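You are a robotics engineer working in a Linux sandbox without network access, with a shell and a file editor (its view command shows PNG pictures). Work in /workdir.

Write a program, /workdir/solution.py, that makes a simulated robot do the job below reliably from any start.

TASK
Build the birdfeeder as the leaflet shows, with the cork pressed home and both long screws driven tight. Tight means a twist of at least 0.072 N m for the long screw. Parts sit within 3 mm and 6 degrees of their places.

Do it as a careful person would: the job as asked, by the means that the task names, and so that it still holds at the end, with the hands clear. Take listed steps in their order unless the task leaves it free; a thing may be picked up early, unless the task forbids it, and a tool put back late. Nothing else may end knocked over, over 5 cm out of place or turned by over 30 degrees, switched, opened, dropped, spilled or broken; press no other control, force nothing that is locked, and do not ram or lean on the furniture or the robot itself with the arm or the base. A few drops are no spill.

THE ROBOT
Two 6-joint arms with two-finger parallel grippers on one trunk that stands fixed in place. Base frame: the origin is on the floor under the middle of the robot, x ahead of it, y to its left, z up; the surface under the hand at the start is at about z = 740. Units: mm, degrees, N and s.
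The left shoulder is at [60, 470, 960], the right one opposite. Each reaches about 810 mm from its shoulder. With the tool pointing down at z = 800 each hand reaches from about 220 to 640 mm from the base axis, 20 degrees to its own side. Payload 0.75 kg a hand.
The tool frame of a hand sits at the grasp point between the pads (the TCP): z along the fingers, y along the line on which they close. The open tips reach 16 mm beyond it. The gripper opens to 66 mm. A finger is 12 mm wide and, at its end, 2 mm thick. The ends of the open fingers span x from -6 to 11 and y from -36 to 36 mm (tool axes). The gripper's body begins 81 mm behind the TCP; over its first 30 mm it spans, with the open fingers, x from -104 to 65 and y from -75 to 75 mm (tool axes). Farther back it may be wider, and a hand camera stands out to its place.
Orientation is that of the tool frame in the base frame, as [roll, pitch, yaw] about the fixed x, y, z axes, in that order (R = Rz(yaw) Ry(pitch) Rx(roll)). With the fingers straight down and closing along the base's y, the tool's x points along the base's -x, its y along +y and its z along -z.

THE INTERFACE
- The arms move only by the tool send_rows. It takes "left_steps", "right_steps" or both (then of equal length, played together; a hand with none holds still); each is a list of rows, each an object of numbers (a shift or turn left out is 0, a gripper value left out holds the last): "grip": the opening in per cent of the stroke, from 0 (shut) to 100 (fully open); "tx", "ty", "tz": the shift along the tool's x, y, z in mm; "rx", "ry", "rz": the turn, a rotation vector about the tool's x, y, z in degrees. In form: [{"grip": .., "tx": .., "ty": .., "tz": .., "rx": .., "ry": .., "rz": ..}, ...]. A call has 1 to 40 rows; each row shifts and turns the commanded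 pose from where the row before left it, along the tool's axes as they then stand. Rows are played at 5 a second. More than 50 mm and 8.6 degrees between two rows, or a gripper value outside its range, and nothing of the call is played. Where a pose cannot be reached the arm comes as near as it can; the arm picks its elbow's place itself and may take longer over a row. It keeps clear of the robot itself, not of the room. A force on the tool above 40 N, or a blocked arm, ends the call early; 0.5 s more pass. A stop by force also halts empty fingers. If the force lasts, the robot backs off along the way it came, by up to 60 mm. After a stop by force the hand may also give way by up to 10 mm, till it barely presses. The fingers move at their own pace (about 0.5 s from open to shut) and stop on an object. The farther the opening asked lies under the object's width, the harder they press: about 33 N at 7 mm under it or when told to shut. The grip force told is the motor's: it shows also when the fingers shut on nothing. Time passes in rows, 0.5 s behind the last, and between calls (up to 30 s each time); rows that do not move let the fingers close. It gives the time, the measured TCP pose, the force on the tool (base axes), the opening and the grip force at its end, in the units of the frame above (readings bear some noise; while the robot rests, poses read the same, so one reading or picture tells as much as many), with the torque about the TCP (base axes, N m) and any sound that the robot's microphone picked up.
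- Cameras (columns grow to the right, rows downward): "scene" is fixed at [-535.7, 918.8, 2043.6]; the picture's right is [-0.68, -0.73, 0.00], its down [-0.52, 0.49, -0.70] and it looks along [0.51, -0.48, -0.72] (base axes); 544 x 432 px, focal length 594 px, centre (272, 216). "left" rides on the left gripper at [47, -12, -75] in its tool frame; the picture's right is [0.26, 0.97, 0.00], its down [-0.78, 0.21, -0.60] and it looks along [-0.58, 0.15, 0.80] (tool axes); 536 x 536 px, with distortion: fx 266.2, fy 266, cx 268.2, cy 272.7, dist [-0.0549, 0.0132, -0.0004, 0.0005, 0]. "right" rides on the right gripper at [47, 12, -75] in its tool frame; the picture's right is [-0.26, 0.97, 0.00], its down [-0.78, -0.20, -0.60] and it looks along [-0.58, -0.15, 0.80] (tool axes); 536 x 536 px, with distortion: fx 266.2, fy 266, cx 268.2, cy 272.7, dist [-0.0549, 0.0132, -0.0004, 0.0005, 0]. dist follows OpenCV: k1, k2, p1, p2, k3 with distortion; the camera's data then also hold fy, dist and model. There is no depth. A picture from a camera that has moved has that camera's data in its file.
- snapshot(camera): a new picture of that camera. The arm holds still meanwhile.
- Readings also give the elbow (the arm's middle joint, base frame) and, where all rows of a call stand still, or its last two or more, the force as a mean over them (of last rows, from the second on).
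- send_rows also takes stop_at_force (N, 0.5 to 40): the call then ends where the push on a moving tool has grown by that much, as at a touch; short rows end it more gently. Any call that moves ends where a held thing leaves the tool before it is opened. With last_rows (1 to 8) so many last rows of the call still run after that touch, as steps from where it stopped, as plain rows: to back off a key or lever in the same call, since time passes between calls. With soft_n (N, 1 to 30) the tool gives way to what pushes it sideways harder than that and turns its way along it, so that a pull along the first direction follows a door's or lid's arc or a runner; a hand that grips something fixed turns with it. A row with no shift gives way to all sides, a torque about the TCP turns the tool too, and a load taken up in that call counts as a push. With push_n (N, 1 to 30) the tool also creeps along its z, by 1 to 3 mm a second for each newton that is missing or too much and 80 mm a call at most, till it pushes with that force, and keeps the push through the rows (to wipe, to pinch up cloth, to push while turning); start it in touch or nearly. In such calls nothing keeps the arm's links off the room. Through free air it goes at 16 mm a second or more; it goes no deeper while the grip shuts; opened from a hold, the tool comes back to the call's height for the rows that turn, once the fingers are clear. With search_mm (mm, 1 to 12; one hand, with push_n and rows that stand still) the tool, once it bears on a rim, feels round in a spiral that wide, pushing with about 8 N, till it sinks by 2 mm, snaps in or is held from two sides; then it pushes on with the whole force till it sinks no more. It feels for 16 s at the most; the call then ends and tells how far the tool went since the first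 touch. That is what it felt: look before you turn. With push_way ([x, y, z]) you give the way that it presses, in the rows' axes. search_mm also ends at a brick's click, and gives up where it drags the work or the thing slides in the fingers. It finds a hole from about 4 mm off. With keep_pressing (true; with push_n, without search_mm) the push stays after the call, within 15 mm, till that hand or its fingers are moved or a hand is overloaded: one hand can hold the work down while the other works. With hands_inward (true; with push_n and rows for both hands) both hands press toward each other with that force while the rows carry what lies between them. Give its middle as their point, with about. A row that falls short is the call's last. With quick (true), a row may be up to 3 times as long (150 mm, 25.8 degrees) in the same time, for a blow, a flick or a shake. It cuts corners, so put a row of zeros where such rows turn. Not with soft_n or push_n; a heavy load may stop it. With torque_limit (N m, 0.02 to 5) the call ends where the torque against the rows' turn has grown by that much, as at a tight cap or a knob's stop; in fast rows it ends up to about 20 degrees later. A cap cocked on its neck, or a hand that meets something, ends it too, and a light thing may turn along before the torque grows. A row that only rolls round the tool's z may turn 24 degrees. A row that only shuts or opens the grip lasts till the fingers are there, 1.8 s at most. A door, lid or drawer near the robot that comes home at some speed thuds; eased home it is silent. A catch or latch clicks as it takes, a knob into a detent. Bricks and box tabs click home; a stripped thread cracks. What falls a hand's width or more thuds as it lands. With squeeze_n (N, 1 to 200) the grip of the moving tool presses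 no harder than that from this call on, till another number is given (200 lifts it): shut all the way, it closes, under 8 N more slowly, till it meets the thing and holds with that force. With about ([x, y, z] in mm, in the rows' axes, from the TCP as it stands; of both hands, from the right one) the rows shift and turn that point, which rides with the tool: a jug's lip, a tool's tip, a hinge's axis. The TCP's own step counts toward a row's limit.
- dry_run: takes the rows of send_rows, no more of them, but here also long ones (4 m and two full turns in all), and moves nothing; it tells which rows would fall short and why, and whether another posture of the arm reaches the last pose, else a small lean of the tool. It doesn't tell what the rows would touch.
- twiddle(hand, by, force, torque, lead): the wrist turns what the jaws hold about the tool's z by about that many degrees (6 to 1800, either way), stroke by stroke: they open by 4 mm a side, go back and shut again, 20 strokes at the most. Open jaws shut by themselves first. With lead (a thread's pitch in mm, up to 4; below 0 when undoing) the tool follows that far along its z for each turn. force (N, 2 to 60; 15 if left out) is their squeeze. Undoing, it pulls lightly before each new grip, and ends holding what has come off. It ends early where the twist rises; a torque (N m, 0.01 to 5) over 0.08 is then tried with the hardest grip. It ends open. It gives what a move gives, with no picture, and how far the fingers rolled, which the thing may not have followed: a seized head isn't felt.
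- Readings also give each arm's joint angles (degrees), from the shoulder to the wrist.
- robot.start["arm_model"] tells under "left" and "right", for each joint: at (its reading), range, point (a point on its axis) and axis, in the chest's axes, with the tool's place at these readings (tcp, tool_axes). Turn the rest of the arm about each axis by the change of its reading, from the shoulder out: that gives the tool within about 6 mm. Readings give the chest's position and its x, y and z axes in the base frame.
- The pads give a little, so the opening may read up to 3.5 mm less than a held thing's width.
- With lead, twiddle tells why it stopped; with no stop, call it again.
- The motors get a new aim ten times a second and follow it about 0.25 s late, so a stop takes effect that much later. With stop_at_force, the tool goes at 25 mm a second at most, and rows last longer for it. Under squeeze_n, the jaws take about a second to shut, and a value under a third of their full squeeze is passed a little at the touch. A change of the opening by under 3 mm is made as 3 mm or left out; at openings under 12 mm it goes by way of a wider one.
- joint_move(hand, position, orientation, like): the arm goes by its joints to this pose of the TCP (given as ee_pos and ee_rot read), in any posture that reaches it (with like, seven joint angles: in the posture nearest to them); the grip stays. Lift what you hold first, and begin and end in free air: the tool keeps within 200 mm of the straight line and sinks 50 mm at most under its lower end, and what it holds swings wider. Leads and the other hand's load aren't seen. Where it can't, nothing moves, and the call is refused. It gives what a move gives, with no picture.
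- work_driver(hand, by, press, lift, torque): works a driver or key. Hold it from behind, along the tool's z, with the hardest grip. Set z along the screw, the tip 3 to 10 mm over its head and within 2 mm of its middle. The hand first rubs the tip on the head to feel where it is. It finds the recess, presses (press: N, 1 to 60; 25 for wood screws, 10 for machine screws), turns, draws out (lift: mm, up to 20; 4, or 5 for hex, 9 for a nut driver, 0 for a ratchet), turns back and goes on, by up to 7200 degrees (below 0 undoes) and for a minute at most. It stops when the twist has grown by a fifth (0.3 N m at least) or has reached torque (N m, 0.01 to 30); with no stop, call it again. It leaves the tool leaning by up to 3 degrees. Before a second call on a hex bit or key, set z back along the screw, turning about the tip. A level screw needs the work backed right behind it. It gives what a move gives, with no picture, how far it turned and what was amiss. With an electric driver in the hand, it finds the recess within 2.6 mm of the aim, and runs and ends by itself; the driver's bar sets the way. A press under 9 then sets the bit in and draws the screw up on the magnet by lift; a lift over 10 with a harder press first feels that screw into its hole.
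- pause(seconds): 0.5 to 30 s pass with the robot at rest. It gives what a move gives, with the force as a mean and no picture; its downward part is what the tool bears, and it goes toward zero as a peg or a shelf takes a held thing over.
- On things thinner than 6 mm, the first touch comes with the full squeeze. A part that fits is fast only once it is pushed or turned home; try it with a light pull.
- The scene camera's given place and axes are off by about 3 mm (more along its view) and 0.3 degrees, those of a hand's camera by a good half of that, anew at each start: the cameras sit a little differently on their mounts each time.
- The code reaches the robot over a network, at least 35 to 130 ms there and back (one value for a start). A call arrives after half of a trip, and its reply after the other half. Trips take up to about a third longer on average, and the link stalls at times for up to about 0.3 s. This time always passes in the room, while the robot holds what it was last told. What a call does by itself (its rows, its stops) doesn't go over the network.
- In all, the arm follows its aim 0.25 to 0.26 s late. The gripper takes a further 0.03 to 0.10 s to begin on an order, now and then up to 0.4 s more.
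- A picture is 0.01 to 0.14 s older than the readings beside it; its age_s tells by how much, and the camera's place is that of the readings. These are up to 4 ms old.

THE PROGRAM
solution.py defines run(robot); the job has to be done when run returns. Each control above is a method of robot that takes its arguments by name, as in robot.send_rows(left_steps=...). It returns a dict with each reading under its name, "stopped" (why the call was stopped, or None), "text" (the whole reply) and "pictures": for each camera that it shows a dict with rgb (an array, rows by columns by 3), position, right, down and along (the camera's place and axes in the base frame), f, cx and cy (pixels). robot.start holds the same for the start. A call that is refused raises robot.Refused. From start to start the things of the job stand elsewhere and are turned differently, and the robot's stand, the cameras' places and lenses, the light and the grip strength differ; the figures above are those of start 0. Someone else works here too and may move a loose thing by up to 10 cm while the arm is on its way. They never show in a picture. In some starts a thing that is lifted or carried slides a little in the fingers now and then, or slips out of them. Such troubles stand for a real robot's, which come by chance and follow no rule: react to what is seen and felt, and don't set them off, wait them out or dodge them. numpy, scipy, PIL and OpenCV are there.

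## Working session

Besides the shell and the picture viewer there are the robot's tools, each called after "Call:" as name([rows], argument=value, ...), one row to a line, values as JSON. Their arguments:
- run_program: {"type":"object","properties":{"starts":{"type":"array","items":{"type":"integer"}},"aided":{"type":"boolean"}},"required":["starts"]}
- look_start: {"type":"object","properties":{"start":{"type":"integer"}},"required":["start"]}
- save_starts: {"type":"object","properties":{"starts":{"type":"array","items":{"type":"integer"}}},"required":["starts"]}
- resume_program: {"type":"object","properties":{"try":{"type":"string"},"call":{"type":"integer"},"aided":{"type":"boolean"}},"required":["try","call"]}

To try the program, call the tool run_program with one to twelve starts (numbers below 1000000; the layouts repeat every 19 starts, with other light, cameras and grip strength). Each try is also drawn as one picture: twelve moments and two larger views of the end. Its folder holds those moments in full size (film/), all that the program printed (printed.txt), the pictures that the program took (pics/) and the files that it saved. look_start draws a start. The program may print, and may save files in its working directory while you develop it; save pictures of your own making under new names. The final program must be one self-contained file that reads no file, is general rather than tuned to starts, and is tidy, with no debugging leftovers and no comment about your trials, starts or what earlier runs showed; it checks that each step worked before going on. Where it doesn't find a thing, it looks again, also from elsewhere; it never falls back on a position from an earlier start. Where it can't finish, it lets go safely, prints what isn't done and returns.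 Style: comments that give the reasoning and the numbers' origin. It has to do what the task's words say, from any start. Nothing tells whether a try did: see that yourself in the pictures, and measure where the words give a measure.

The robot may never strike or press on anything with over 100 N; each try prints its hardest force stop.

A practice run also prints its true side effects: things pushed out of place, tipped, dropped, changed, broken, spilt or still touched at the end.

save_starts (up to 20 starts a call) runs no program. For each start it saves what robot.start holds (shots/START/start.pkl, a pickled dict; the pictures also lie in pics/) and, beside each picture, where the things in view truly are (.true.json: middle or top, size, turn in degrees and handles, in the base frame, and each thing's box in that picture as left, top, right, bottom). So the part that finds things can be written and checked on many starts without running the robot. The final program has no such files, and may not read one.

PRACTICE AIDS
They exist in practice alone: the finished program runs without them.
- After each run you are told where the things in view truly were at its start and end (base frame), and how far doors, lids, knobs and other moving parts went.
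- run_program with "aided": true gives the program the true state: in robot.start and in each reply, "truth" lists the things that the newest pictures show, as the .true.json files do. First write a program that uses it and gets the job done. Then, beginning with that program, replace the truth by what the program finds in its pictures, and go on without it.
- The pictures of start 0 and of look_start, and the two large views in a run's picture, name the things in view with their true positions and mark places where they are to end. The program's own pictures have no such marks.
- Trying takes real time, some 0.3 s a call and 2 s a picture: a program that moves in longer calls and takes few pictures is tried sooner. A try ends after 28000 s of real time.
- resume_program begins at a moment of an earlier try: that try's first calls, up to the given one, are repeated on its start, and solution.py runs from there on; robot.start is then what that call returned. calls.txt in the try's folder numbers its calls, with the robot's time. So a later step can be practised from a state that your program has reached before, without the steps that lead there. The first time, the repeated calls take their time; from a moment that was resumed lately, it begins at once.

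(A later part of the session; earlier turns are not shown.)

```bash
cd /workdir; cat src/m_job.py
```

```text
# ----------------------------------------------------------------------------
# The job.
# ----------------------------------------------------------------------------
# The base is where neither arm reaches all of it, so it is drawn near, with its ridge across the
# robot's front: there the left arm reaches both gables' seats and the right arm the roof's.
SITE = np.array([338.0, 30.0])
FOOTPRINT = Shape([box(-110, 110, -107.3, 107.3, 0, 28, False)], step=8)


class Job(Handling):
    def __init__(self, robot):
        super().__init__(robot)
        self.fast = []   # the cork once it is home, and the screws once they are tight

    def loose(self):
        return [t for t in self.bench.things if t.parent is None and t.kind in SEATS]

    def seats(self, kind, feeder=None):
        feeder = self.feeder(kind) if feeder is None else feeder
        taken = [t.seat for t in self.bench.of(kind) if t.seat is not None]
        free = [seat for seat in SEATS[kind] if all(np.linalg.norm((seat - other)[:3, 3]) > 10 for other in taken)]
        shorts = (22, 30, 40, 52) if kind is SCREW else (0,)
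        return [Goal(feeder @ seat @ likeness, kind.entry, seat, likeness, short, short / 20)
                for seat in free for likeness in likenesses(kind) for short in shorts]

    def spots(self, thing, way=()):
        """Free places on the table, off the base's way, from which a hand can later take the thing to its seat."""
        kind, at = thing.kind, thing.pose()[:2, 3]
        seats, onward = self.seats(kind, way[-1] if way else None), []
        for hand, grasp in itertools.product(self.bench.hands, grasps(kind)):
            cost = grasp.cost + min(strain(hand, shifted(seat.T @ grasp.T, (seat.entry + HOVER) * EZ)) for seat in seats)
            if cost < 8 and not grasp.rough:
                onward.append((cost, hand, grasp))
        onward = sorted(onward, key=lambda option: option[0])[:40]
        solids = self.bench.solids([thing]) + [(FOOTPRINT, T) for T in way]
        grid = [np.array([x, y]) for x in range(265, 581, 35) for y in range(-440, 521, 40)]
        goals = []
        for xy, yaw in itertools.product(grid, range(0, kind.symmetry, 45)):
            T = flat(*xy, TABLE, yaw) @ kind.rests[0]
            if all(gap(thing.shape, T, *solid, 25) >= 25 for solid in solids):
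                later = min((cost + strain(hand, T @ grasp.T) for cost, hand, grasp in onward), default=0)
                goals.append(Goal(T, 0, cost=later + np.linalg.norm(xy - at) / 200 + (max(310 - xy[0], 0) / 40) ** 2))
        goals.sort(key=lambda goal: goal.cost)
        return [Goal(goal.T @ likeness, 0, cost=goal.cost) for goal in goals[:120] for likeness in likenesses(kind)]

    def recover(self):
        """After trouble: notes what has left the fingers, and draws the hands back from what they touch."""
        for hand in self.bench.hands:
            thing = hand.held
            if thing and not hand.grasp.holds(hand.width):
                thing.pass_to(None, spread(10, 10))
                thing.lost, hand.held = True, None
            if self.bench.space(hand, postures=[]).room(hand.q, hand.width, hand.load()) < 10:
                hand.go(shifted(hand.pose(), 30 * EZ) if hand.held else hand.standoff(hand.pose(), 40), touch=True)

    def persist(self, what, done, step, tries=8):
        """Repeats a step, which goes on from however things then stand, till done() holds."""
        for _ in range(tries):
            if done():
                return
            checkpoint(self, what)  # DEV
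            try:
                step()
            except Trouble as trouble:
                print(f'{what}: {trouble}')
                note('TROUBLE', what, trouble)  # DEV
                self.recover()
        if not done():
            raise Trouble(f'gave up on {what}')

    def move(self, thing, goals):
        """Takes the thing, if it is not held yet, to one of the goals; False if no grasp serves for any."""
        chosen = plan(self.bench, thing, goals)
        if chosen:
            hand, grasp, goal = chosen
            if hand.held is None:
                self.take(hand, thing, grasp)
            if hand.held is thing:
                (self.set_down if goal.seat is None else self.seat)(hand, goal)
        return bool(chosen)

    def fit(self, kind):
        """Seats one more part of the kind; one that no grasp takes there directly goes by way of the table."""
        waiting = [t for t in self.bench.of(kind) if t.seat is None]
        thing = min(waiting, key=lambda t: -t.pose()[0, 3])

        def step():
            if thing.lost:
                self.survey.find_again(thing)
            if not self.move(thing, self.seats(kind)) and not self.move(thing, self.spots(thing)):
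                raise Trouble('it is out of reach')

        self.persist(f'the {kind.name}', lambda: thing.seat is not None, step)

    def fit_all(self, kind):
        while any(thing.seat is None for thing in self.bench.of(kind)):
            self.fit(kind)

    def ways(self):
        """Ways for the base to a site, as (cost, poses, loose things in the way); the cheapest is returned."""
        start, loose = self.base.pose(), self.loose()
        fixed = self.bench.solids(loose + [self.base])
        margins = [min(6, gap(FOOTPRINT, start, *solid) - 1) for solid in fixed]
        nearest = wrap(-90 - yaw_of(start), 180)
        options = []
        for dx, dy, turned, bend, (begin, end) in itertools.product(
                (-10, 0, 10, 25), range(-50, 31, 10), [nearest] + [nearest - math.copysign(180, nearest)] * (abs(nearest) > 50),
                ((0, 0), (0, -40), (0, 40), (-50, 0)), ((0, 1), (0, 0.5), (0.5, 1))[:3 if abs(nearest) > 15 else 1]):
            cost = (dx / 12) ** 2 + (dy / 20) ** 2 + abs(turned) / 60 + np.abs(bend).sum() / 80 + 0.3 * (end - begin < 1)
            options.append((cost, SITE + (dx, dy), turned, np.array(bend), begin, end))
        best = (math.inf, None, None)
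        for cost, site, turned, bend, begin, end in sorted(options, key=lambda option: option[0]):
            if cost >= best[0]:
                break
            way = [flat(*start[:2, 3] + t * (site - start[:2, 3]) + 4 * t * (1 - t) * bend, TABLE,
                        yaw_of(start) + turned * np.clip((t - begin) / (end - begin), 0, 1)) for t in np.linspace(0, 1, 15)[1:]]
            onward = [shifted(way[-1], -by * EY) for by in (70, 140)]
            if all(gap(FOOTPRINT, T, *solid, 6) >= margin for T in way[::-1] + onward for solid, margin in zip(fixed, margins)):
                blocking = [t for t in loose if any(gap(FOOTPRINT, T, t.shape, t.pose(), 12) < 12 for T in way)]
                cost += sum(1 if t.kind is WEDGE else 4 for t in blocking)
                if cost < best[0]:
                    best = (cost, way, blocking)
        if best[1] is None:
            raise Trouble('there is no free way for the base')
        note('way', best[0], best[1][-1][:2, 3], [t.kind.name for t in best[2]])  # DEV
        return best[1:]

    def drag(self, way):
        """Takes the base by a wall and slides it as far along the way as one grasp allows."""
        options = []
        for hand in self.bench.hands:
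            planner = Planner(self.bench, hand, self.base)
            for grasp in grasps(BASE):
                strains = [strain(hand, T @ grasp.T) for T in [self.base.pose()] + way]
                joints = [hand.joints_for(T @ grasp.T) for T in [self.base.pose()] + way]
                count = next((k for k, q in enumerate(joints) if q is None or k and np.abs(q - joints[k - 1]).max() > 40), len(joints)) - 1
                if count > 0:
                    # Pulled off its line of travel, the base twists in the fingers.
                    lever = np.cross(unit(way[-1][:3, 3] - self.base.pose()[:3, 3]), self.base.pose()[:3, :3] @ grasp.T[:3, 3])[2]
                    cost = grasp.cost + max(strains[:count + 1]) + (lever / 50) ** 2 + (len(way) - count) + 8 * (count < len(way))
                    options.append((cost, planner, grasp, count))
        best, least = None, math.inf
        for cost, planner, grasp, count in sorted(options, key=lambda option: option[0]):
            if cost < least:
                last = way[count - 1] @ grasp.T
                cost += planner.taking(grasp) + planner.crowding(
                    planner.after, [(T @ grasp.T, grasp.opening, ()) for T in way[count - 1::-3]]
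                    + [(planner.hand.standoff(last, grasp.depth + 10), grasp.opening, ())])
            if cost < least:
                best, least = (planner.hand, grasp, count), cost
        if best is None:
            raise Trouble('the base is out of reach')
        hand, grasp, count = best
        note('drag', hand.name, least, grasp.T[:3, 3], count)  # DEV
        self.bench.make_way(hand, [hand.joints_for(T @ grasp.T) for T in way[count - 1::-3]])
        if self.reach_for(hand, self.base, grasp):
            self.close_on(hand, self.base, grasp)
            hand.held = None
            try:
                path = [hand.joints_for(T @ inv(self.base.T), 1.0) for T in way[:count]]
                hand.follow([q for q in path if q is not None], STEADY, touch=True)
            finally:
                hand.held = self.base
                self.let_go(hand, None, spread(1, 1))
                T = self.base.pose()
                self.base.put(None, flat(*T[:2, 3], TABLE, yaw_of(T)), lying(BASE, 4, 3))
            self.base.lost = not self.look([hand], self.base)
            note('dragged', self.base.T[:3, 3], yaw_of(self.base.T))  # DEV

    def base_near(self):
        T = self.base.pose()
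        dx, dy = T[:2, 3] - SITE
        return not self.base.lost and -18 < dx < 32 and -58 < dy < 38 and abs(wrap(yaw_of(T) + 90, 180)) < 7

    def bring_base(self):
        def step():
            if self.base.lost:
                self.survey.find_again(self.base)
            for thing in self.bench.things:
                if thing.lost:
                    self.survey.find_again(thing)
            way, blocking = self.ways()
            blocking = [hand.held for hand in self.bench.hands if hand.held] + sorted(blocking, key=lambda t: t.kind is not WEDGE)
            if not blocking:
                self.drag(way)
            elif not (blocking[0].kind is WEDGE and self.move(blocking[0], self.seats(WEDGE))):
                if not self.move(blocking[0], self.spots(blocking[0], way)):
                    raise Trouble(f'the {blocking[0].kind.name} is in the way and out of reach')

        self.persist('the base', self.base_near, step, 14)

    def touch(self, thing, touches, shove=np.zeros(3)):
        """Brings the fingers' ends to the best of some poses at the thing, from which they can also go on
        by the shove. Returns that hand and pose, or None if the thing was not where it was thought."""
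        options = [(touch.cost + max(strain(hand, shifted(thing.pose() @ touch.T, by)) for by in (shove, 20 * EZ)), hand, touch)
                   for hand in self.bench.hands if hand.held is None for touch in touches]
        planners, best, least = {hand: Planner(self.bench, hand, thing) for hand in self.bench.hands}, None, 60.0
        for cost, hand, touch in sorted(options, key=lambda option: option[0]):
            if cost < least:
                poses = [shifted(thing.pose() @ touch.T, share * shove) for share in (0.33, 0.67, 1)]
                cost += planners[hand].taking(touch) + planners[hand].crowding(planners[hand].after, [(T, touch.opening, ()) for T in poses])
            if cost < least:
                best, least = (hand, touch), cost
        if best is None:
            raise Trouble(f'the {thing.kind.name} is out of reach')
        note('touch', best[0].name, least, tw(inv(DOWN_T) @ best[1].T)[3:])  # DEV
        self.bench.make_way(best[0], [best[0].joints_for(shifted(thing.pose() @ best[1].T, shove))])
        return best if self.reach_for(best[0], thing, best[1]) else None

    def press(self, hand, force):
        """Presses straight down; tells whether something snapped. The robot's own pressing ends at 30 N. For
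        more, the hand is sent 60 mm down, which the force stop cuts short at some 50 N."""
        way = hand.firm_way()
        if force <= 30:
            reply = hand.send([{}] * 12, push_n=force, push_way=way.tolist())
        else:
            reply = hand.send([dict(zip(('tx', 'ty', 'tz'), (force / 8 * way).tolist()))] * 8)
        note('press', force, reply['stopped'], reply[hand.name + '_force'])  # DEV
        hand.withdraw(-35 * way)
        return 'snap' in (reply.get('heard') or '')

    def press_cork(self):
        """The cork snaps as it goes home, and the loose roof may slide under the push."""
        (cork,), (roof,) = self.bench.of(CORK), self.bench.of(ROOF)
        touches = [Grasp((0, 0, 26 + 5 * abs(math.sin(pitch * DEG))), yaw, pitch, 0, 14, 14, 12, cost=(pitch / 12) ** 2)
                   for yaw in range(0, 360, 30) for pitch in range(-30, 31, 10)]
        forces = iter((30, 50, 60, 70, 70, 70))

        def step():
            self.fit_all(ROOF)
            hand, touch = self.touch(cork, touches) or (None, None)
            if hand:
                force = next(forces)
                snapped = self.press(hand, force)
                hand.go(hand.standoff(hand.pose(), 30), width=OPENING)
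                self.belief.loosen(roof.block, lying(ROOF, 2, 1))
                self.belief.loosen(cork.block, spread((0.5, 0.5, 2), (2, 2, 0.1)))
                self.review(roof, self.base, cork)
                # Home, the cap's underside lies on the ridge; vision then has it within a millimetre.
                proud = (cork.T - inv(roof.seat) @ cork.seat)[2, 3]
                note('pressed', snapped, proud, tw(inv(roof.seat) @ roof.T))  # DEV
                if snapped or force > 50 and proud < 1:
                    self.fast.append(cork)
                if misfit(roof.shape, roof.T, roof.seat).max() > 1.8:
                    roof.seat = None

        self.persist('pressing the cork', lambda: cork in self.fast, step, 5)
        self.fit_all(ROOF)

    def heads(self, screw, shove=np.zeros(3)):
        """The driver's poses on the screw's head."""
        head = flat(*apply(screw.pose(), (0, 0, SCREW_LENGTH)) + shove)
        return [Goal(head @ flat(0, 0, 0, yaw), 0, np.eye(4), flat(0, 0, 0, yaw)) for yaw in range(0, 360, 30)]

    def short_of_reach(self):
        """How far the feeder has to go to the right for the right arm to stand the driver on both screws."""
        hand, grasp = self.bench.right, grasps(DRIVER)[0]
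        for by in range(0, 300, 5):
            hovers = [[shifted(goal.T @ grasp.T, HOVER * EZ) for goal in self.heads(screw, -by * EY)] for screw in self.bench.of(SCREW)]
            if all(min(strain(hand, T) for T in poses) < 1.5 for poses in hovers):
                return by
        raise Trouble('the driver cannot reach the screws')

    def push_feeder(self):
        """Both open fingers push low on the end wall, which keeps the feeder straight."""
        def step():
            end = math.copysign(1, self.base.pose()[1, 0])
            touches = [Grasp((end * 119, 0, 14), 90 + 90 * end * s, s * pitch, 0, OPENING, OPENING, 20, cost=-2)
                       for s in SIGNS for pitch in (35, 45, 55)]
            distance = self.short_of_reach() + 12
            shove = -end * self.base.pose()[:3, 0]
            hand, touch = self.touch(self.base, touches, (distance + 7) * shove) or (None, None)
            if hand:
                start = self.base.pose()
                try:
                    hand.go(shifted(start @ touch.T, (distance + 7) * shove), STEADY / 2, touch=True)
                finally:
                    gone = max((hand.pose() - start @ touch.T)[:3, 3] @ shove - 7, 0)
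                    self.base.put(None, shifted(start, gone * shove), lying(BASE, 4, 3))
                hand.go(hand.standoff(hand.pose(), 75))
                self.base.lost = not self.look([hand], self.base)
                note('pushed', self.base.T[:3, 3], yaw_of(self.base.T))  # DEV

        self.persist('pushing the feeder', lambda: self.short_of_reach() == 0, step, 4)

    def drive(self, screw):
        (driver,), (roof,), (hanger,) = (self.bench.of(kind) for kind in (DRIVER, ROOF, HANGER))

        def head():
            return flat(*apply(screw.pose(), (0, 0, SCREW_LENGTH)))

        def step():
            chosen = plan(self.bench, driver, self.heads(screw))
            if chosen is None:
                raise Trouble('the driver cannot reach')
            hand, grasp, goal = chosen
            if hand.held is None:
                self.take(hand, driver, grasp)
            if hand.held is driver:
                approach = Approach(self, hand, goal, head, [self.base, roof, hanger, screw])
                approach.align(7, 1.2)
                approach.observe()
                approach.align(7, 1.2)
                reply = self.bench.call('work_driver', hand=hand.name, by=7200, press=12, lift=4, torque=0.1)
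                note('drive', reply['stopped'], reply['text'][:600])  # DEV
                hand.withdraw(hand.pose()[:3, :3].T @ EZ * 25)
                approach.touched()
                note('screw', tw(inv(screw.seat) @ screw.T))  # DEV
                if (screw.T - screw.seat)[2, 3] < 1.5 - THREAD:
                    self.fast.append(screw)

        self.persist('driving a screw', lambda: screw in self.fast, step, 3)

    def put_driver_back(self, home):
        (driver,), (block,) = self.bench.of(DRIVER), self.bench.of(DRIVER_BLOCK)

        def step():
            hand = driver.parent
            Approach(self, hand, Goal(block.pose() @ home, DRIVER.entry, home), block.pose, [block]).lower()
            self.let_go(hand, block, spread(0.6, 0.5))

        self.persist('putting the driver back', lambda: driver.parent is block, step, 4)

    def build(self):
        self.fast = getattr(self, 'fast', [])  # DEV
        for t in self.bench.of(SCREW):  # DEV
            if t.lost and t.parent is self.base: t.lost, t.seat = False, t.T; t.put(self.base, t.seat, spread((0.3, 0.3, 2), (0.4, 0.4, 0.1)))  # DEV
        if self.base is None:  # DEV
            self.survey.take_stock()
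        self.base = self.survey.base
        if not any(t.seat is not None and t.kind is not WEDGE for t in self.bench.things):  # DEV
            self.bring_base()
        for kind in SEATS:
            self.fit_all(kind)
            if kind is CORK:
                self.press_cork()
        self.push_feeder()
        for screw in self.bench.of(SCREW) * (not hasattr(self, 'home')):
            self.belief.loosen(screw.block, spread((0.1, 0.1, 0.5), (0.3, 0.3, 0.1)))
            self.review(screw, *self.bench.of(HANGER), *self.bench.of(ROOF))
            note('head', tw(inv(screw.seat) @ screw.T), sds(self.belief.doubt(self.base, screw)))  # DEV
        driver, = self.bench.of(DRIVER)
        if driver.T[2, 3] > 15: driver.T = driver.T @ pose((0, 0, -12)); del self.home  # DEV
        if not hasattr(self, 'home'):  # DEV
            self.home = driver.T
        for screw in sorted(self.bench.of(SCREW), key=lambda screw: screw.pose()[1, 3]):
            self.drive(screw)
        self.put_driver_back(self.home)
        for hand in self.bench.hands:
            self.bench.park(hand)
```

```bash
cd /workdir; cat src/a_geom.py src/b_shape.py src/c_parts.py
```

```text
import functools
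import itertools
import math

import cv2
import numpy as np
from scipy.spatial import ConvexHull
from scipy.spatial.transform import Rotation

# ----------------------------------------------------------------------------
# Poses: 4 x 4 matrices in mm. A twist is (shift in mm, rotation vector in rad).
# ----------------------------------------------------------------------------
DEG = math.pi / 180
EX, EY, EZ = np.eye(3)


def turn(axis, degrees):
    return cv2.Rodrigues(np.asarray(axis, float) * degrees * DEG)[0]


def pose(at=(0, 0, 0), axes=None):
    result = np.eye(4)
    result[:3, 3] = at
    if axes is not None:
        result[:3, :3] = axes
    return result


def flat(x, y, z, yaw=0.0):
    """An upright pose."""
    return pose((x, y, z), turn(EZ, yaw))


def inv(T):
    return pose(-T[:3, :3].T @ T[:3, 3], T[:3, :3].T)


def apply(T, points):
    return np.asarray(points, float) @ T[:3, :3].T + T[:3, 3]


def shifted(T, by):
    return pose(T[:3, 3] + by, T[:3, :3])


def from_twist(twist):
    twist = np.asarray(twist, float)
    return pose(twist[:3], cv2.Rodrigues(twist[3:].copy())[0])


def to_twist(T):
    R = T[:3, :3]
    axis = np.array([R[2, 1] - R[1, 2], R[0, 2] - R[2, 0], R[1, 0] - R[0, 1]]) / 2
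    sin, cos = np.linalg.norm(axis), (np.trace(R) - 1) / 2
    if cos < -0.9:
        return np.r_[T[:3, 3], Rotation.from_matrix(R).as_rotvec()]
    return np.concatenate([T[:3, 3], axis * math.atan2(sin, cos) / max(sin, 1e-12)])


def skew(v):
    return np.array([[0, -v[2], v[1]], [v[2], 0, -v[0]], [-v[1], v[0], 0]])


def adjoint(T):
    """Carries a twist in T's own frame over to the frame that T is given in."""
    A = np.zeros((6, 6))
    A[:3, :3] = A[3:, 3:] = T[:3, :3]
    A[:3, 3:] = skew(T[:3, 3]) @ T[:3, :3]
    return A


def unit(v):
    v = np.asarray(v, float)
    return v / np.maximum(np.linalg.norm(v, axis=-1, keepdims=True), 1e-9)


def wrap(degrees, period=360.0):
    return (degrees + period / 2) % period - period / 2


def heading(v):
    return math.degrees(math.atan2(v[1], v[0]))


def yaw_of(T):
    return heading(T[:3, 0])


def angle_between(a, b):
    return math.degrees(math.acos(np.clip(unit(a) @ unit(b), -1, 1)))


def spread(mm, degrees):
    """Six standard deviations of a twist."""
    return np.r_[np.broadcast_to(mm, 3), np.broadcast_to(degrees, 3) * DEG]




def scatter_about(frame, deviations):
    """The covariance of a twist that has these deviations at the frame's origin and along its axes."""
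    A = adjoint(frame)
    return A @ np.diag(np.square(deviations)) @ A.T
# ----------------------------------------------------------------------------
# Shapes: convex prisms, whose creases a picture shows as edges.
# ----------------------------------------------------------------------------
class Prism:
    """A convex outline drawn out along an axis; the outline's coordinates are the two next axes."""

    def __init__(self, outline, axis, low, high, sharp=True):
        outline = np.asarray(outline, float)
        n = len(outline)
        self.sharp = sharp
        self.corners = np.roll(np.vstack([np.c_[np.full(n, end), outline] for end in (low, high)]), axis, 1)
        side = np.roll(outline, -1, 0) - outline
        out = unit(np.c_[side[:, 1], -side[:, 0]])
        out *= np.sign(out[0] @ (outline[0] - outline.mean(0)))
        up = math.copysign(1, high - low)
        self.normals = np.roll(np.vstack([np.c_[np.zeros(n), out], [-up, 0, 0], [up, 0, 0]]), axis, 1)
        self.offsets = (self.normals @ self.corners.T).max(1)
        # Each crease: its two corners and its two faces.
        self.creases = [c for i in range(n) for c in (
            (i, (i + 1) % n, i, n), (n + i, n + (i + 1) % n, i, n + 1), (i, n + i, i, (i - 1) % n))]


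class Hull:
    """The convex hull of some points; it hides and obstructs, but is never looked for."""
    sharp = False

    def __init__(self, points):
        self.corners = np.array(points, float)
        hull = ConvexHull(self.corners)
        planes = np.unique(hull.equations.round(4), axis=0)
        self.normals, self.offsets = planes[:, :3], -planes[:, 3]
        self.creases = {tuple(sorted(pair)) for face in hull.simplices for pair in itertools.combinations(face, 2)}


def box(x0, x1, y0, y1, z0, z1, sharp=True):
    return Prism([(x0, y0), (x1, y0), (x1, y1), (x0, y1)], 2, z0, z1, sharp)


def drum(radius, axis, low, high, centre=(0, 0)):
    """A cylinder; its edges are given as rings and rods."""
    a = np.arange(12) * math.pi / 6
    return Prism(0.98 * radius * np.c_[np.cos(a), np.sin(a)] + centre, axis, low, high, sharp=False)


class Shape:
    """rings: (centre, normal of the face, radius, is a hole).
    rods: (end, end, radius, radius) and, for a rounded edge, the way that it faces.
    lines: (end, end, normal, normal) for edges that no prism has."""

    def __init__(self, prisms, rings=(), rods=(), lines=(), step=3.0, skip=None):
        self.prisms, self.rings, self.rods, self.step = prisms, rings, rods, step
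        self.corners = np.vstack([p.corners for p in prisms])
        self.middle = (self.corners.min(0) + self.corners.max(0)) / 2
        self.half = np.ptp(self.corners, axis=0) / 2
        self.radius = np.linalg.norm(self.corners - self.middle, axis=1).max()
        wire = np.vstack([np.linspace(a, b, 2 + int(np.linalg.norm(b - a) / max(step, 5)))
                          for p in prisms for a, b in (p.corners[list(c[:2])] for c in p.creases)])
        self.wire = wire[np.unique(np.rint(wire / 2), axis=0, return_index=True)[1]]
        most = max(len(p.offsets) for p in prisms)
        self.normals = np.array([np.resize(p.normals, (most, 3)) for p in prisms])
        self.offsets = np.array([np.resize(p.offsets, most) for p in prisms])
        self.lines = [(p.corners[a], p.corners[b], p.normals[f], p.normals[g])
                      for p in prisms if p.sharp for a, b, f, g in p.creases]
        own = len(self.lines)
        self.lines += [tuple(np.array(line, float)) for line in lines]
        rows = []
        for k, (a, b, n1, n2) in enumerate(self.lines):
            length = np.linalg.norm(b - a)
            count = max(1, round((length - 2) / step))
            for t in (1 + (np.arange(count) + 0.5) / count * (length - 2)) / length:
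                rows.append(np.r_[a + t * (b - a), (b - a) / length, n1, n2, k, t])
        for k, (centre, normal, radius, hole) in enumerate(rings, len(self.lines)):
            u = unit(np.cross(normal, EX if abs(normal[0]) < 0.9 else EY))
            v = np.cross(normal, u)
            for t in np.linspace(0, 2 * math.pi, max(12, int(2 * math.pi * radius / step)), endpoint=False):
                out = u * math.cos(t) + v * math.sin(t)
                rows.append(np.r_[centre + radius * out, np.cross(normal, out), normal, normal if hole else out, k, t])
        rows = np.array(rows).reshape(-1, 14)
        point, n1, n2 = rows[:, :3], rows[:, 6:9], rows[:, 9:12]
        # Where prisms abut there is no crease: the space just outside a face is then filled.
        buried = np.zeros(len(rows), bool)
        for a, b in ((n1, n2), (n2, n1)):
            buried |= self.distance(point + 0.3 * a - 0.3 * unit(b - a * (a * b).sum(1, keepdims=True))) < 0
        buried &= rows[:, 12] < own
        if skip:
            buried |= skip(*point.T)
        self.samples = rows[~buried]

    def distance(self, points):
        """How far the points lie outside the shape at least; below zero inside."""
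        beyond = self.normals.reshape(-1, 3) @ points.T - self.offsets.reshape(-1, 1)
        return beyond.reshape(self.offsets.shape + (-1,)).max(1).min(0)

    def near(self, points, reach):
        return points[(np.abs(points - self.middle) < self.half + reach).all(1)]

    def hides(self, eye, points, margin=-0.15):
        """Which points the shape, grown by the margin, hides from the eye; all in the shape's frame."""
        sight = points - eye
        closest = np.clip(sight @ (self.middle - eye) / (sight * sight).sum(1), 0, 1)
        hidden = np.linalg.norm(eye + closest[:, None] * sight - self.middle, axis=1) < self.radius + 1
        if hidden.any():
            room = (self.offsets + margin - self.normals @ eye).astype(np.float32)[..., None]
            rate = self.normals.astype(np.float32) @ sight[hidden].T.astype(np.float32)
            with np.errstate(divide='ignore', invalid='ignore'):
                t = room / rate
            enter = np.where(rate < 0, t, 0).max(1)
            leave = np.where(rate >= 0, t, 1).min(1)
            hidden[hidden] = (np.maximum(enter, 0) < np.minimum(leave, 1)).any(0)
        return hidden

    def edges(self, eye):
        """Edge samples facing the eye, as rows of point, tangent, two normals, line number, parameter."""
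        rows = self.samples
        sight = unit(eye - rows[:, :3])
        facing = np.maximum((sight * rows[:, 6:9]).sum(1), (sight * rows[:, 9:12]).sum(1))
        found = [rows[facing > 0.05]]
        for k, (a, b, ra, rb, *faces) in enumerate(self.rods):
            a, b = np.array(a, float), np.array(b, float)
            count = max(2, round(np.linalg.norm(b - a) / self.step))
            t = ((np.arange(count) + 0.5) / count)[:, None]
            axis, radius = unit(b - a), ra + t * (rb - ra)
            toward = eye - a - ((eye - a) @ axis) * axis
            # The outline is where the surface's normal stands square to the line of sight.
            cos = (ra + (rb - ra) * ((eye - a) @ axis) / np.linalg.norm(b - a)) / (np.linalg.norm(toward) + 1e-6)
            if abs(cos) < 0.9:
                for side in (-1, 1):
                    out = cos * unit(toward) + side * math.sqrt(1 - cos ** 2) * np.cross(axis, unit(toward))
                    if faces and out @ unit(faces[0]) < math.sqrt(0.5):
                        continue
                    fixed = np.r_[unit(b - a + (rb - ra) * out), out, out, -1 - 2 * k - (side > 0)]
                    found.append(np.c_[a + t * (b - a) + radius * out, np.tile(fixed, (count, 1)), t])
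        return np.vstack(found)


def gap(a, Ta, b, Tb, enough=25.0):
    """The room between two shapes, up to enough. Two convex bodies meet with an edge in the other."""
    between = inv(Ta) @ Tb
    if np.linalg.norm(apply(between, b.middle) - a.middle) > a.radius + b.radius + enough:
        return enough
    for shape, other, T in ((a, b, between), (b, a, inv(between))):
        points = shape.near(apply(T, other.wire), max(enough, 0))
        if len(points):
            enough = min(enough, shape.distance(points).min())
    return enough


# ----------------------------------------------------------------------------
# The kit. Sizes are in mm, measured in close pictures of the parts. A thing's frame lies in the
# middle of its underside as it stands, with x along the feeder's ridge (a perch's: on its axis).
# ----------------------------------------------------------------------------
TABLE = 740.0
SIGNS = (-1, 1)
FLOOR = 16.0                     # the tray's floor
GABLE_X = 75.0                   # gables and screws stand this far from the middle
RIDGE = FLOOR + 100 + 18.2       # floor, gable and ridge board
FOOT = 2.2                       # the hanger's foot
SCREW_LENGTH, SCREW_HEAD = 132.0, 4.0
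THREAD = FLOOR + SCREW_LENGTH - SCREW_HEAD - RIDGE - FOOT   # a screw stands on the floor and is driven this far


def on_table(x, y, z):
    """Edges on the table are lost in their own shadow."""
    return z < 0.5


def base_shape():
    prisms = [box(-110, 110, -75, 75, 0, FLOOR)]
    for s in SIGNS:
        prisms += [box(-110, 110, s * 67, s * 75, FLOOR, 28), box(s * 102, s * 110, -67, 67, FLOOR, 28),
                   box(s * 59.5, s * 65.5, -56.5, 56.5, FLOOR, 25), box(s * 84.5, s * 90.5, -56.5, 56.5, FLOOR, 25),
                   box(-59.5, 59.5, s * 20.8, s * 25.2, FLOOR, 21)]
        for t in SIGNS:
            prisms += [box(s * 65.5, s * 84.5, t * 50.5, t * 56.5, FLOOR, 25), box(s * 86, s * 110, t * 75, t * 107.3, 0, 10),
                       box(s * 86, s * 110, t * 80.7, t * 87.5, 10, 20), box(s * 86, s * 110, t * 100.5, t * 107.3, 10, 20),
                       box(s * 103, s * 110, t * 87.5, t * 100.5, 10, 20)]
    return Shape(prisms, [((s * GABLE_X, 0, FLOOR), EZ, 2.7, True) for s in SIGNS], skip=on_table)


def gable_shape():
    """The grooves, 4.4 wide and 6 deep, are in the +x face."""
    def outline(*ys):
        return [(ys[-1], 0), (ys[0], 0)] + [(y, min(100, 100 - 0.462 * (abs(y) - 22))) for y in ys]

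    prisms = [Prism(outline(-50, -22, 22, 50), 0, -9, 3), Prism(outline(-34, -22, 22, 34), 0, 3, 9)]
    for s in SIGNS:
        prisms += [Prism(outline(s * 38.4, s * 50), 0, 3, 9), box(3, 9, s * 34, s * 38.4, 0, 22.5)]
    return Shape(prisms, [((0, 0, 100), EZ, 3.35, True)], step=2.5)


def roof_shape():
    prisms = [box(-110, 110, -22, 22, 24.2, 42)]
    prisms += [Prism([(s * 22, 24.2), (s * 73.9, 0), (s * 74, 6.7), (s * 22, 31.1)], 0, -110, 110) for s in SIGNS]
    return Shape(prisms, [((x, 0, 42), EZ, r, True) for x, r in ((-GABLE_X, 3.7), (0, 13.5), (GABLE_X, 3.7))])


def hanger_shape():
    prisms, rings = [box(-60.4, 60.4, -11.9, 11.9, 35.6, 37.6), drum(12.5, 1, -2.4, 2.4, (49.7, 0))], []
    for s in SIGNS:
        prisms += [box(s * 60.4, s * 62.4, -11.9, 11.9, 0, 37.6), box(s * 62.4, s * 88, -11.9, 11.9, 0, FOOT)]
        rings += [((s * GABLE_X, 0, FOOT), EZ, 3.5, True), ((0, s * 2.4, 49.7), s * EY, 12.5, False),
                  ((0, s * 2.4, 49.7), s * EY, 7.9, True)]
    return Shape(prisms, rings, step=2)


def driver_shape():
    """From the bit's tip up: shaft, nose with the way bar, rounded body with a black pad on each x face."""
    c, r = 14.8, 6.2
    prisms = [Prism([(20.7, c), (c, 20.7), (-c, 20.7), (-20.7, c), (-20.7, -c), (-c, -20.7), (c, -20.7), (20.7, -c)],
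                    2, 113, 219.5, False),
              drum(14, 2, 90, 113), drum(3, 2, 0, 90), box(-4.5, 4.5, -24, 24, 91, 102, False)]
    rods, lines = [((0, 0, 96), (0, 0, 112), 14.1, 14.1), ((0, 0, 20), (0, 0, 84), 3.1, 3.1)], []
    for s, t in itertools.product(SIGNS, SIGNS):
        z = 166.2 + t * (53.8 - r)
        rods += [((s * c, t * c, 112.4 + r), (s * c, t * c, 220 - r), r, r, (s, t, 0)),
                 ((s * c, -c, z), (s * c, c, z), r, r, (s, 0, t)), ((-c, s * c, z), (c, s * c, z), r, r, (0, s, t))]
        lines += [((s * 21, t * 13.6, 126.2), (s * 21, t * 13.6, 190.5), s * EX, s * EX),
                  ((s * 21, -13.6, 158.3 + t * 32.2), (s * 21, 13.6, 158.3 + t * 32.2), s * EX, s * EX)]
    return Shape(prisms, (), rods, lines, step=2.5)


def pane_rack_shape():
    rails = [box(-84.8, 84.8, s * 30 + t * 2.4, s * 30 + t * 10, 7.6, 27.8) for s in SIGNS for t in SIGNS]
    return Shape([box(-84.8, 84.8, -49.7, 49.7, 0, 7.6)] + rails, skip=on_table)


def perch_rack_shape():
    prisms = [box(-62.3, 62.3, -5.8, 5.8, 0, 4.8)]
    for s in SIGNS:
        prisms += [box(s * 62.3, s * 78, -45, 45, 0, 9.7)]
        prisms += [box(s * 62.3, s * 78, c + t * 7.2, c + t * 11.6, 9.7, 15.7) for c in (-28.2, 28.2) for t in SIGNS]
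    return Shape(prisms, skip=on_table)


class Kind:
    """colour: its class in View.colours. least: the support below which a fit is taken for chance, some 0.7
    of what a right one has. mass: kg, from its volume. symmetry: the turn about z that leaves it the same.
    lift: how far it must rise to come clear of a rack. entry: how deep it goes into its seat.
    rests: the poses in which it is found on the table."""

    def __init__(self, name, shape, colour, least, mass=0.0, symmetry=180, lift=25, entry=0, rests=(np.eye(4),)):
        self.name, self.shape, self.colour, self.least, self.mass = name, shape, colour, least, mass
        self.symmetry, self.lift, self.entry, self.rests = symmetry, lift, entry, rests


BASE = Kind('base', base_shape(), 'wood', 0.45, 0.35)
WEDGE = Kind('wedge', Shape([Prism([(-20, 0), (20, 0), (20, 12.7), (0, 31.8), (-20, 12.7)], 0, -59, 59)], step=2),
             'wood', 0.2, 0.05, entry=9)
PERCH = Kind('perch', Shape([drum(6, 0, -102, 102)], [((s * 102, 0, 0), s * EX, 6, False) for s in SIGNS],
                            [((-102, 0, 0), (102, 0, 0), 6, 6)], step=2),
             'pale', 0.28, 0.015, entry=10, rests=(pose((0, 0, 6)), pose((0, 0, 15.7))))
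GABLE = Kind('gable', gable_shape(), 'wood', 0.3, 0.09, symmetry=360, entry=9)
PANE = Kind('pane', Shape([box(-71.4, 71.4, -1.5, 1.5, 0, 68)], step=2.5,
                          skip=lambda x, y, z: (np.abs(x) > 68) & (np.abs(z - 34) > 31)),
            'grey', 0.22, 0.035, lift=32, entry=72)
ROOF = Kind('roof', roof_shape(), 'green', 0.4, 0.2, entry=6)
CORK = Kind('cork', Shape([drum(17, 2, 12, 23.3), drum(11.3, 2, 0, 12)],
                          [((0, 0, 23.2), EZ, 16.9, False), ((0, 0, 12.3), -EZ, 16.9, False)],
                          [((0, 0, 13), (0, 0, 22), 17, 17)], step=1.5), 'pale', 0.28, 0.005, symmetry=15, entry=12)
HANGER = Kind('hanger', hanger_shape(), 'grey', 0.25, 0.1)
SCREW = Kind('screw', Shape([drum(2, 2, 0, 128), drum(4.5, 2, 128, 132)],
                            [((0, 0, 131.8), EZ, 4.4, False), ((0, 0, 128), -EZ, 4.4, False)],
                            [((0, 0, 2), (0, 0, 127), 2, 2), ((0, 0, 128), (0, 0, 132), 4.5, 4.5)], step=2),
             'grey', 0.18, 0.013, symmetry=15, lift=68, entry=RIDGE + FOOT - FLOOR)
DRIVER = Kind('driver', driver_shape(), 'red', 0.18, 0.3, lift=78, entry=64, rests=(pose((0, 0, 6)),))
PANE_RACK = Kind('pane rack', pane_rack_shape(), 'pale', 0.33)
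PERCH_RACK = Kind('perch rack', perch_rack_shape(), 'pale', 0.3)
SCREW_BLOCK = Kind('screw block', Shape([box(-46, 46, -20.3, 20.3, 0, 62)], skip=on_table), 'pale', 0.3)
DRIVER_BLOCK = Kind('driver block', Shape([box(-96, 96, -32, 32, 0, 70)],
                                          [((s * 41.5, 0, 70), EZ, 4, True) for s in SIGNS], skip=on_table), 'pale', 0.3)
HAND_DRIVER = Kind('hand driver', Shape([drum(18, 2, 90, 197), drum(3, 2, 70, 90)]), 'pale', 1.0)
LEAFLET = Kind('leaflet', Shape([Prism([(-96, 0), (96, 0), (57, 265)], 0, -210, 210, False)], step=6,
                                lines=[((s * 211, -93, 5), (s * 211, 55, 261), (0, -0.87, 0.5), s * EX) for s in SIGNS]
                                + [((-211, -93.5, 4.5), (211, -93.5, 4.5), (0, -0.87, 0.5), (0, -0.87, 0.5))]),
               'grey', 0.3, symmetry=360)

# Where the leaflet puts each part, in the base's frame.
SEATS = {
    WEDGE: [flat(0, 0, FLOOR)],
    PERCH: [flat(0, s * 94, 16) for s in SIGNS],
    GABLE: [flat(-GABLE_X, 0, FLOOR), flat(GABLE_X, 0, FLOOR, 180)],
    PANE: [flat(0, 36.2, FLOOR + 22.5), flat(0, -36.2, FLOOR + 22.5, 180)],
    ROOF: [flat(0, 0, RIDGE - 42)],
    CORK: [flat(0, 0, RIDGE - 12)],
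    HANGER: [flat(0, 0, RIDGE)],
    SCREW: [flat(s * GABLE_X, 0, FLOOR) for s in SIGNS],
}
```

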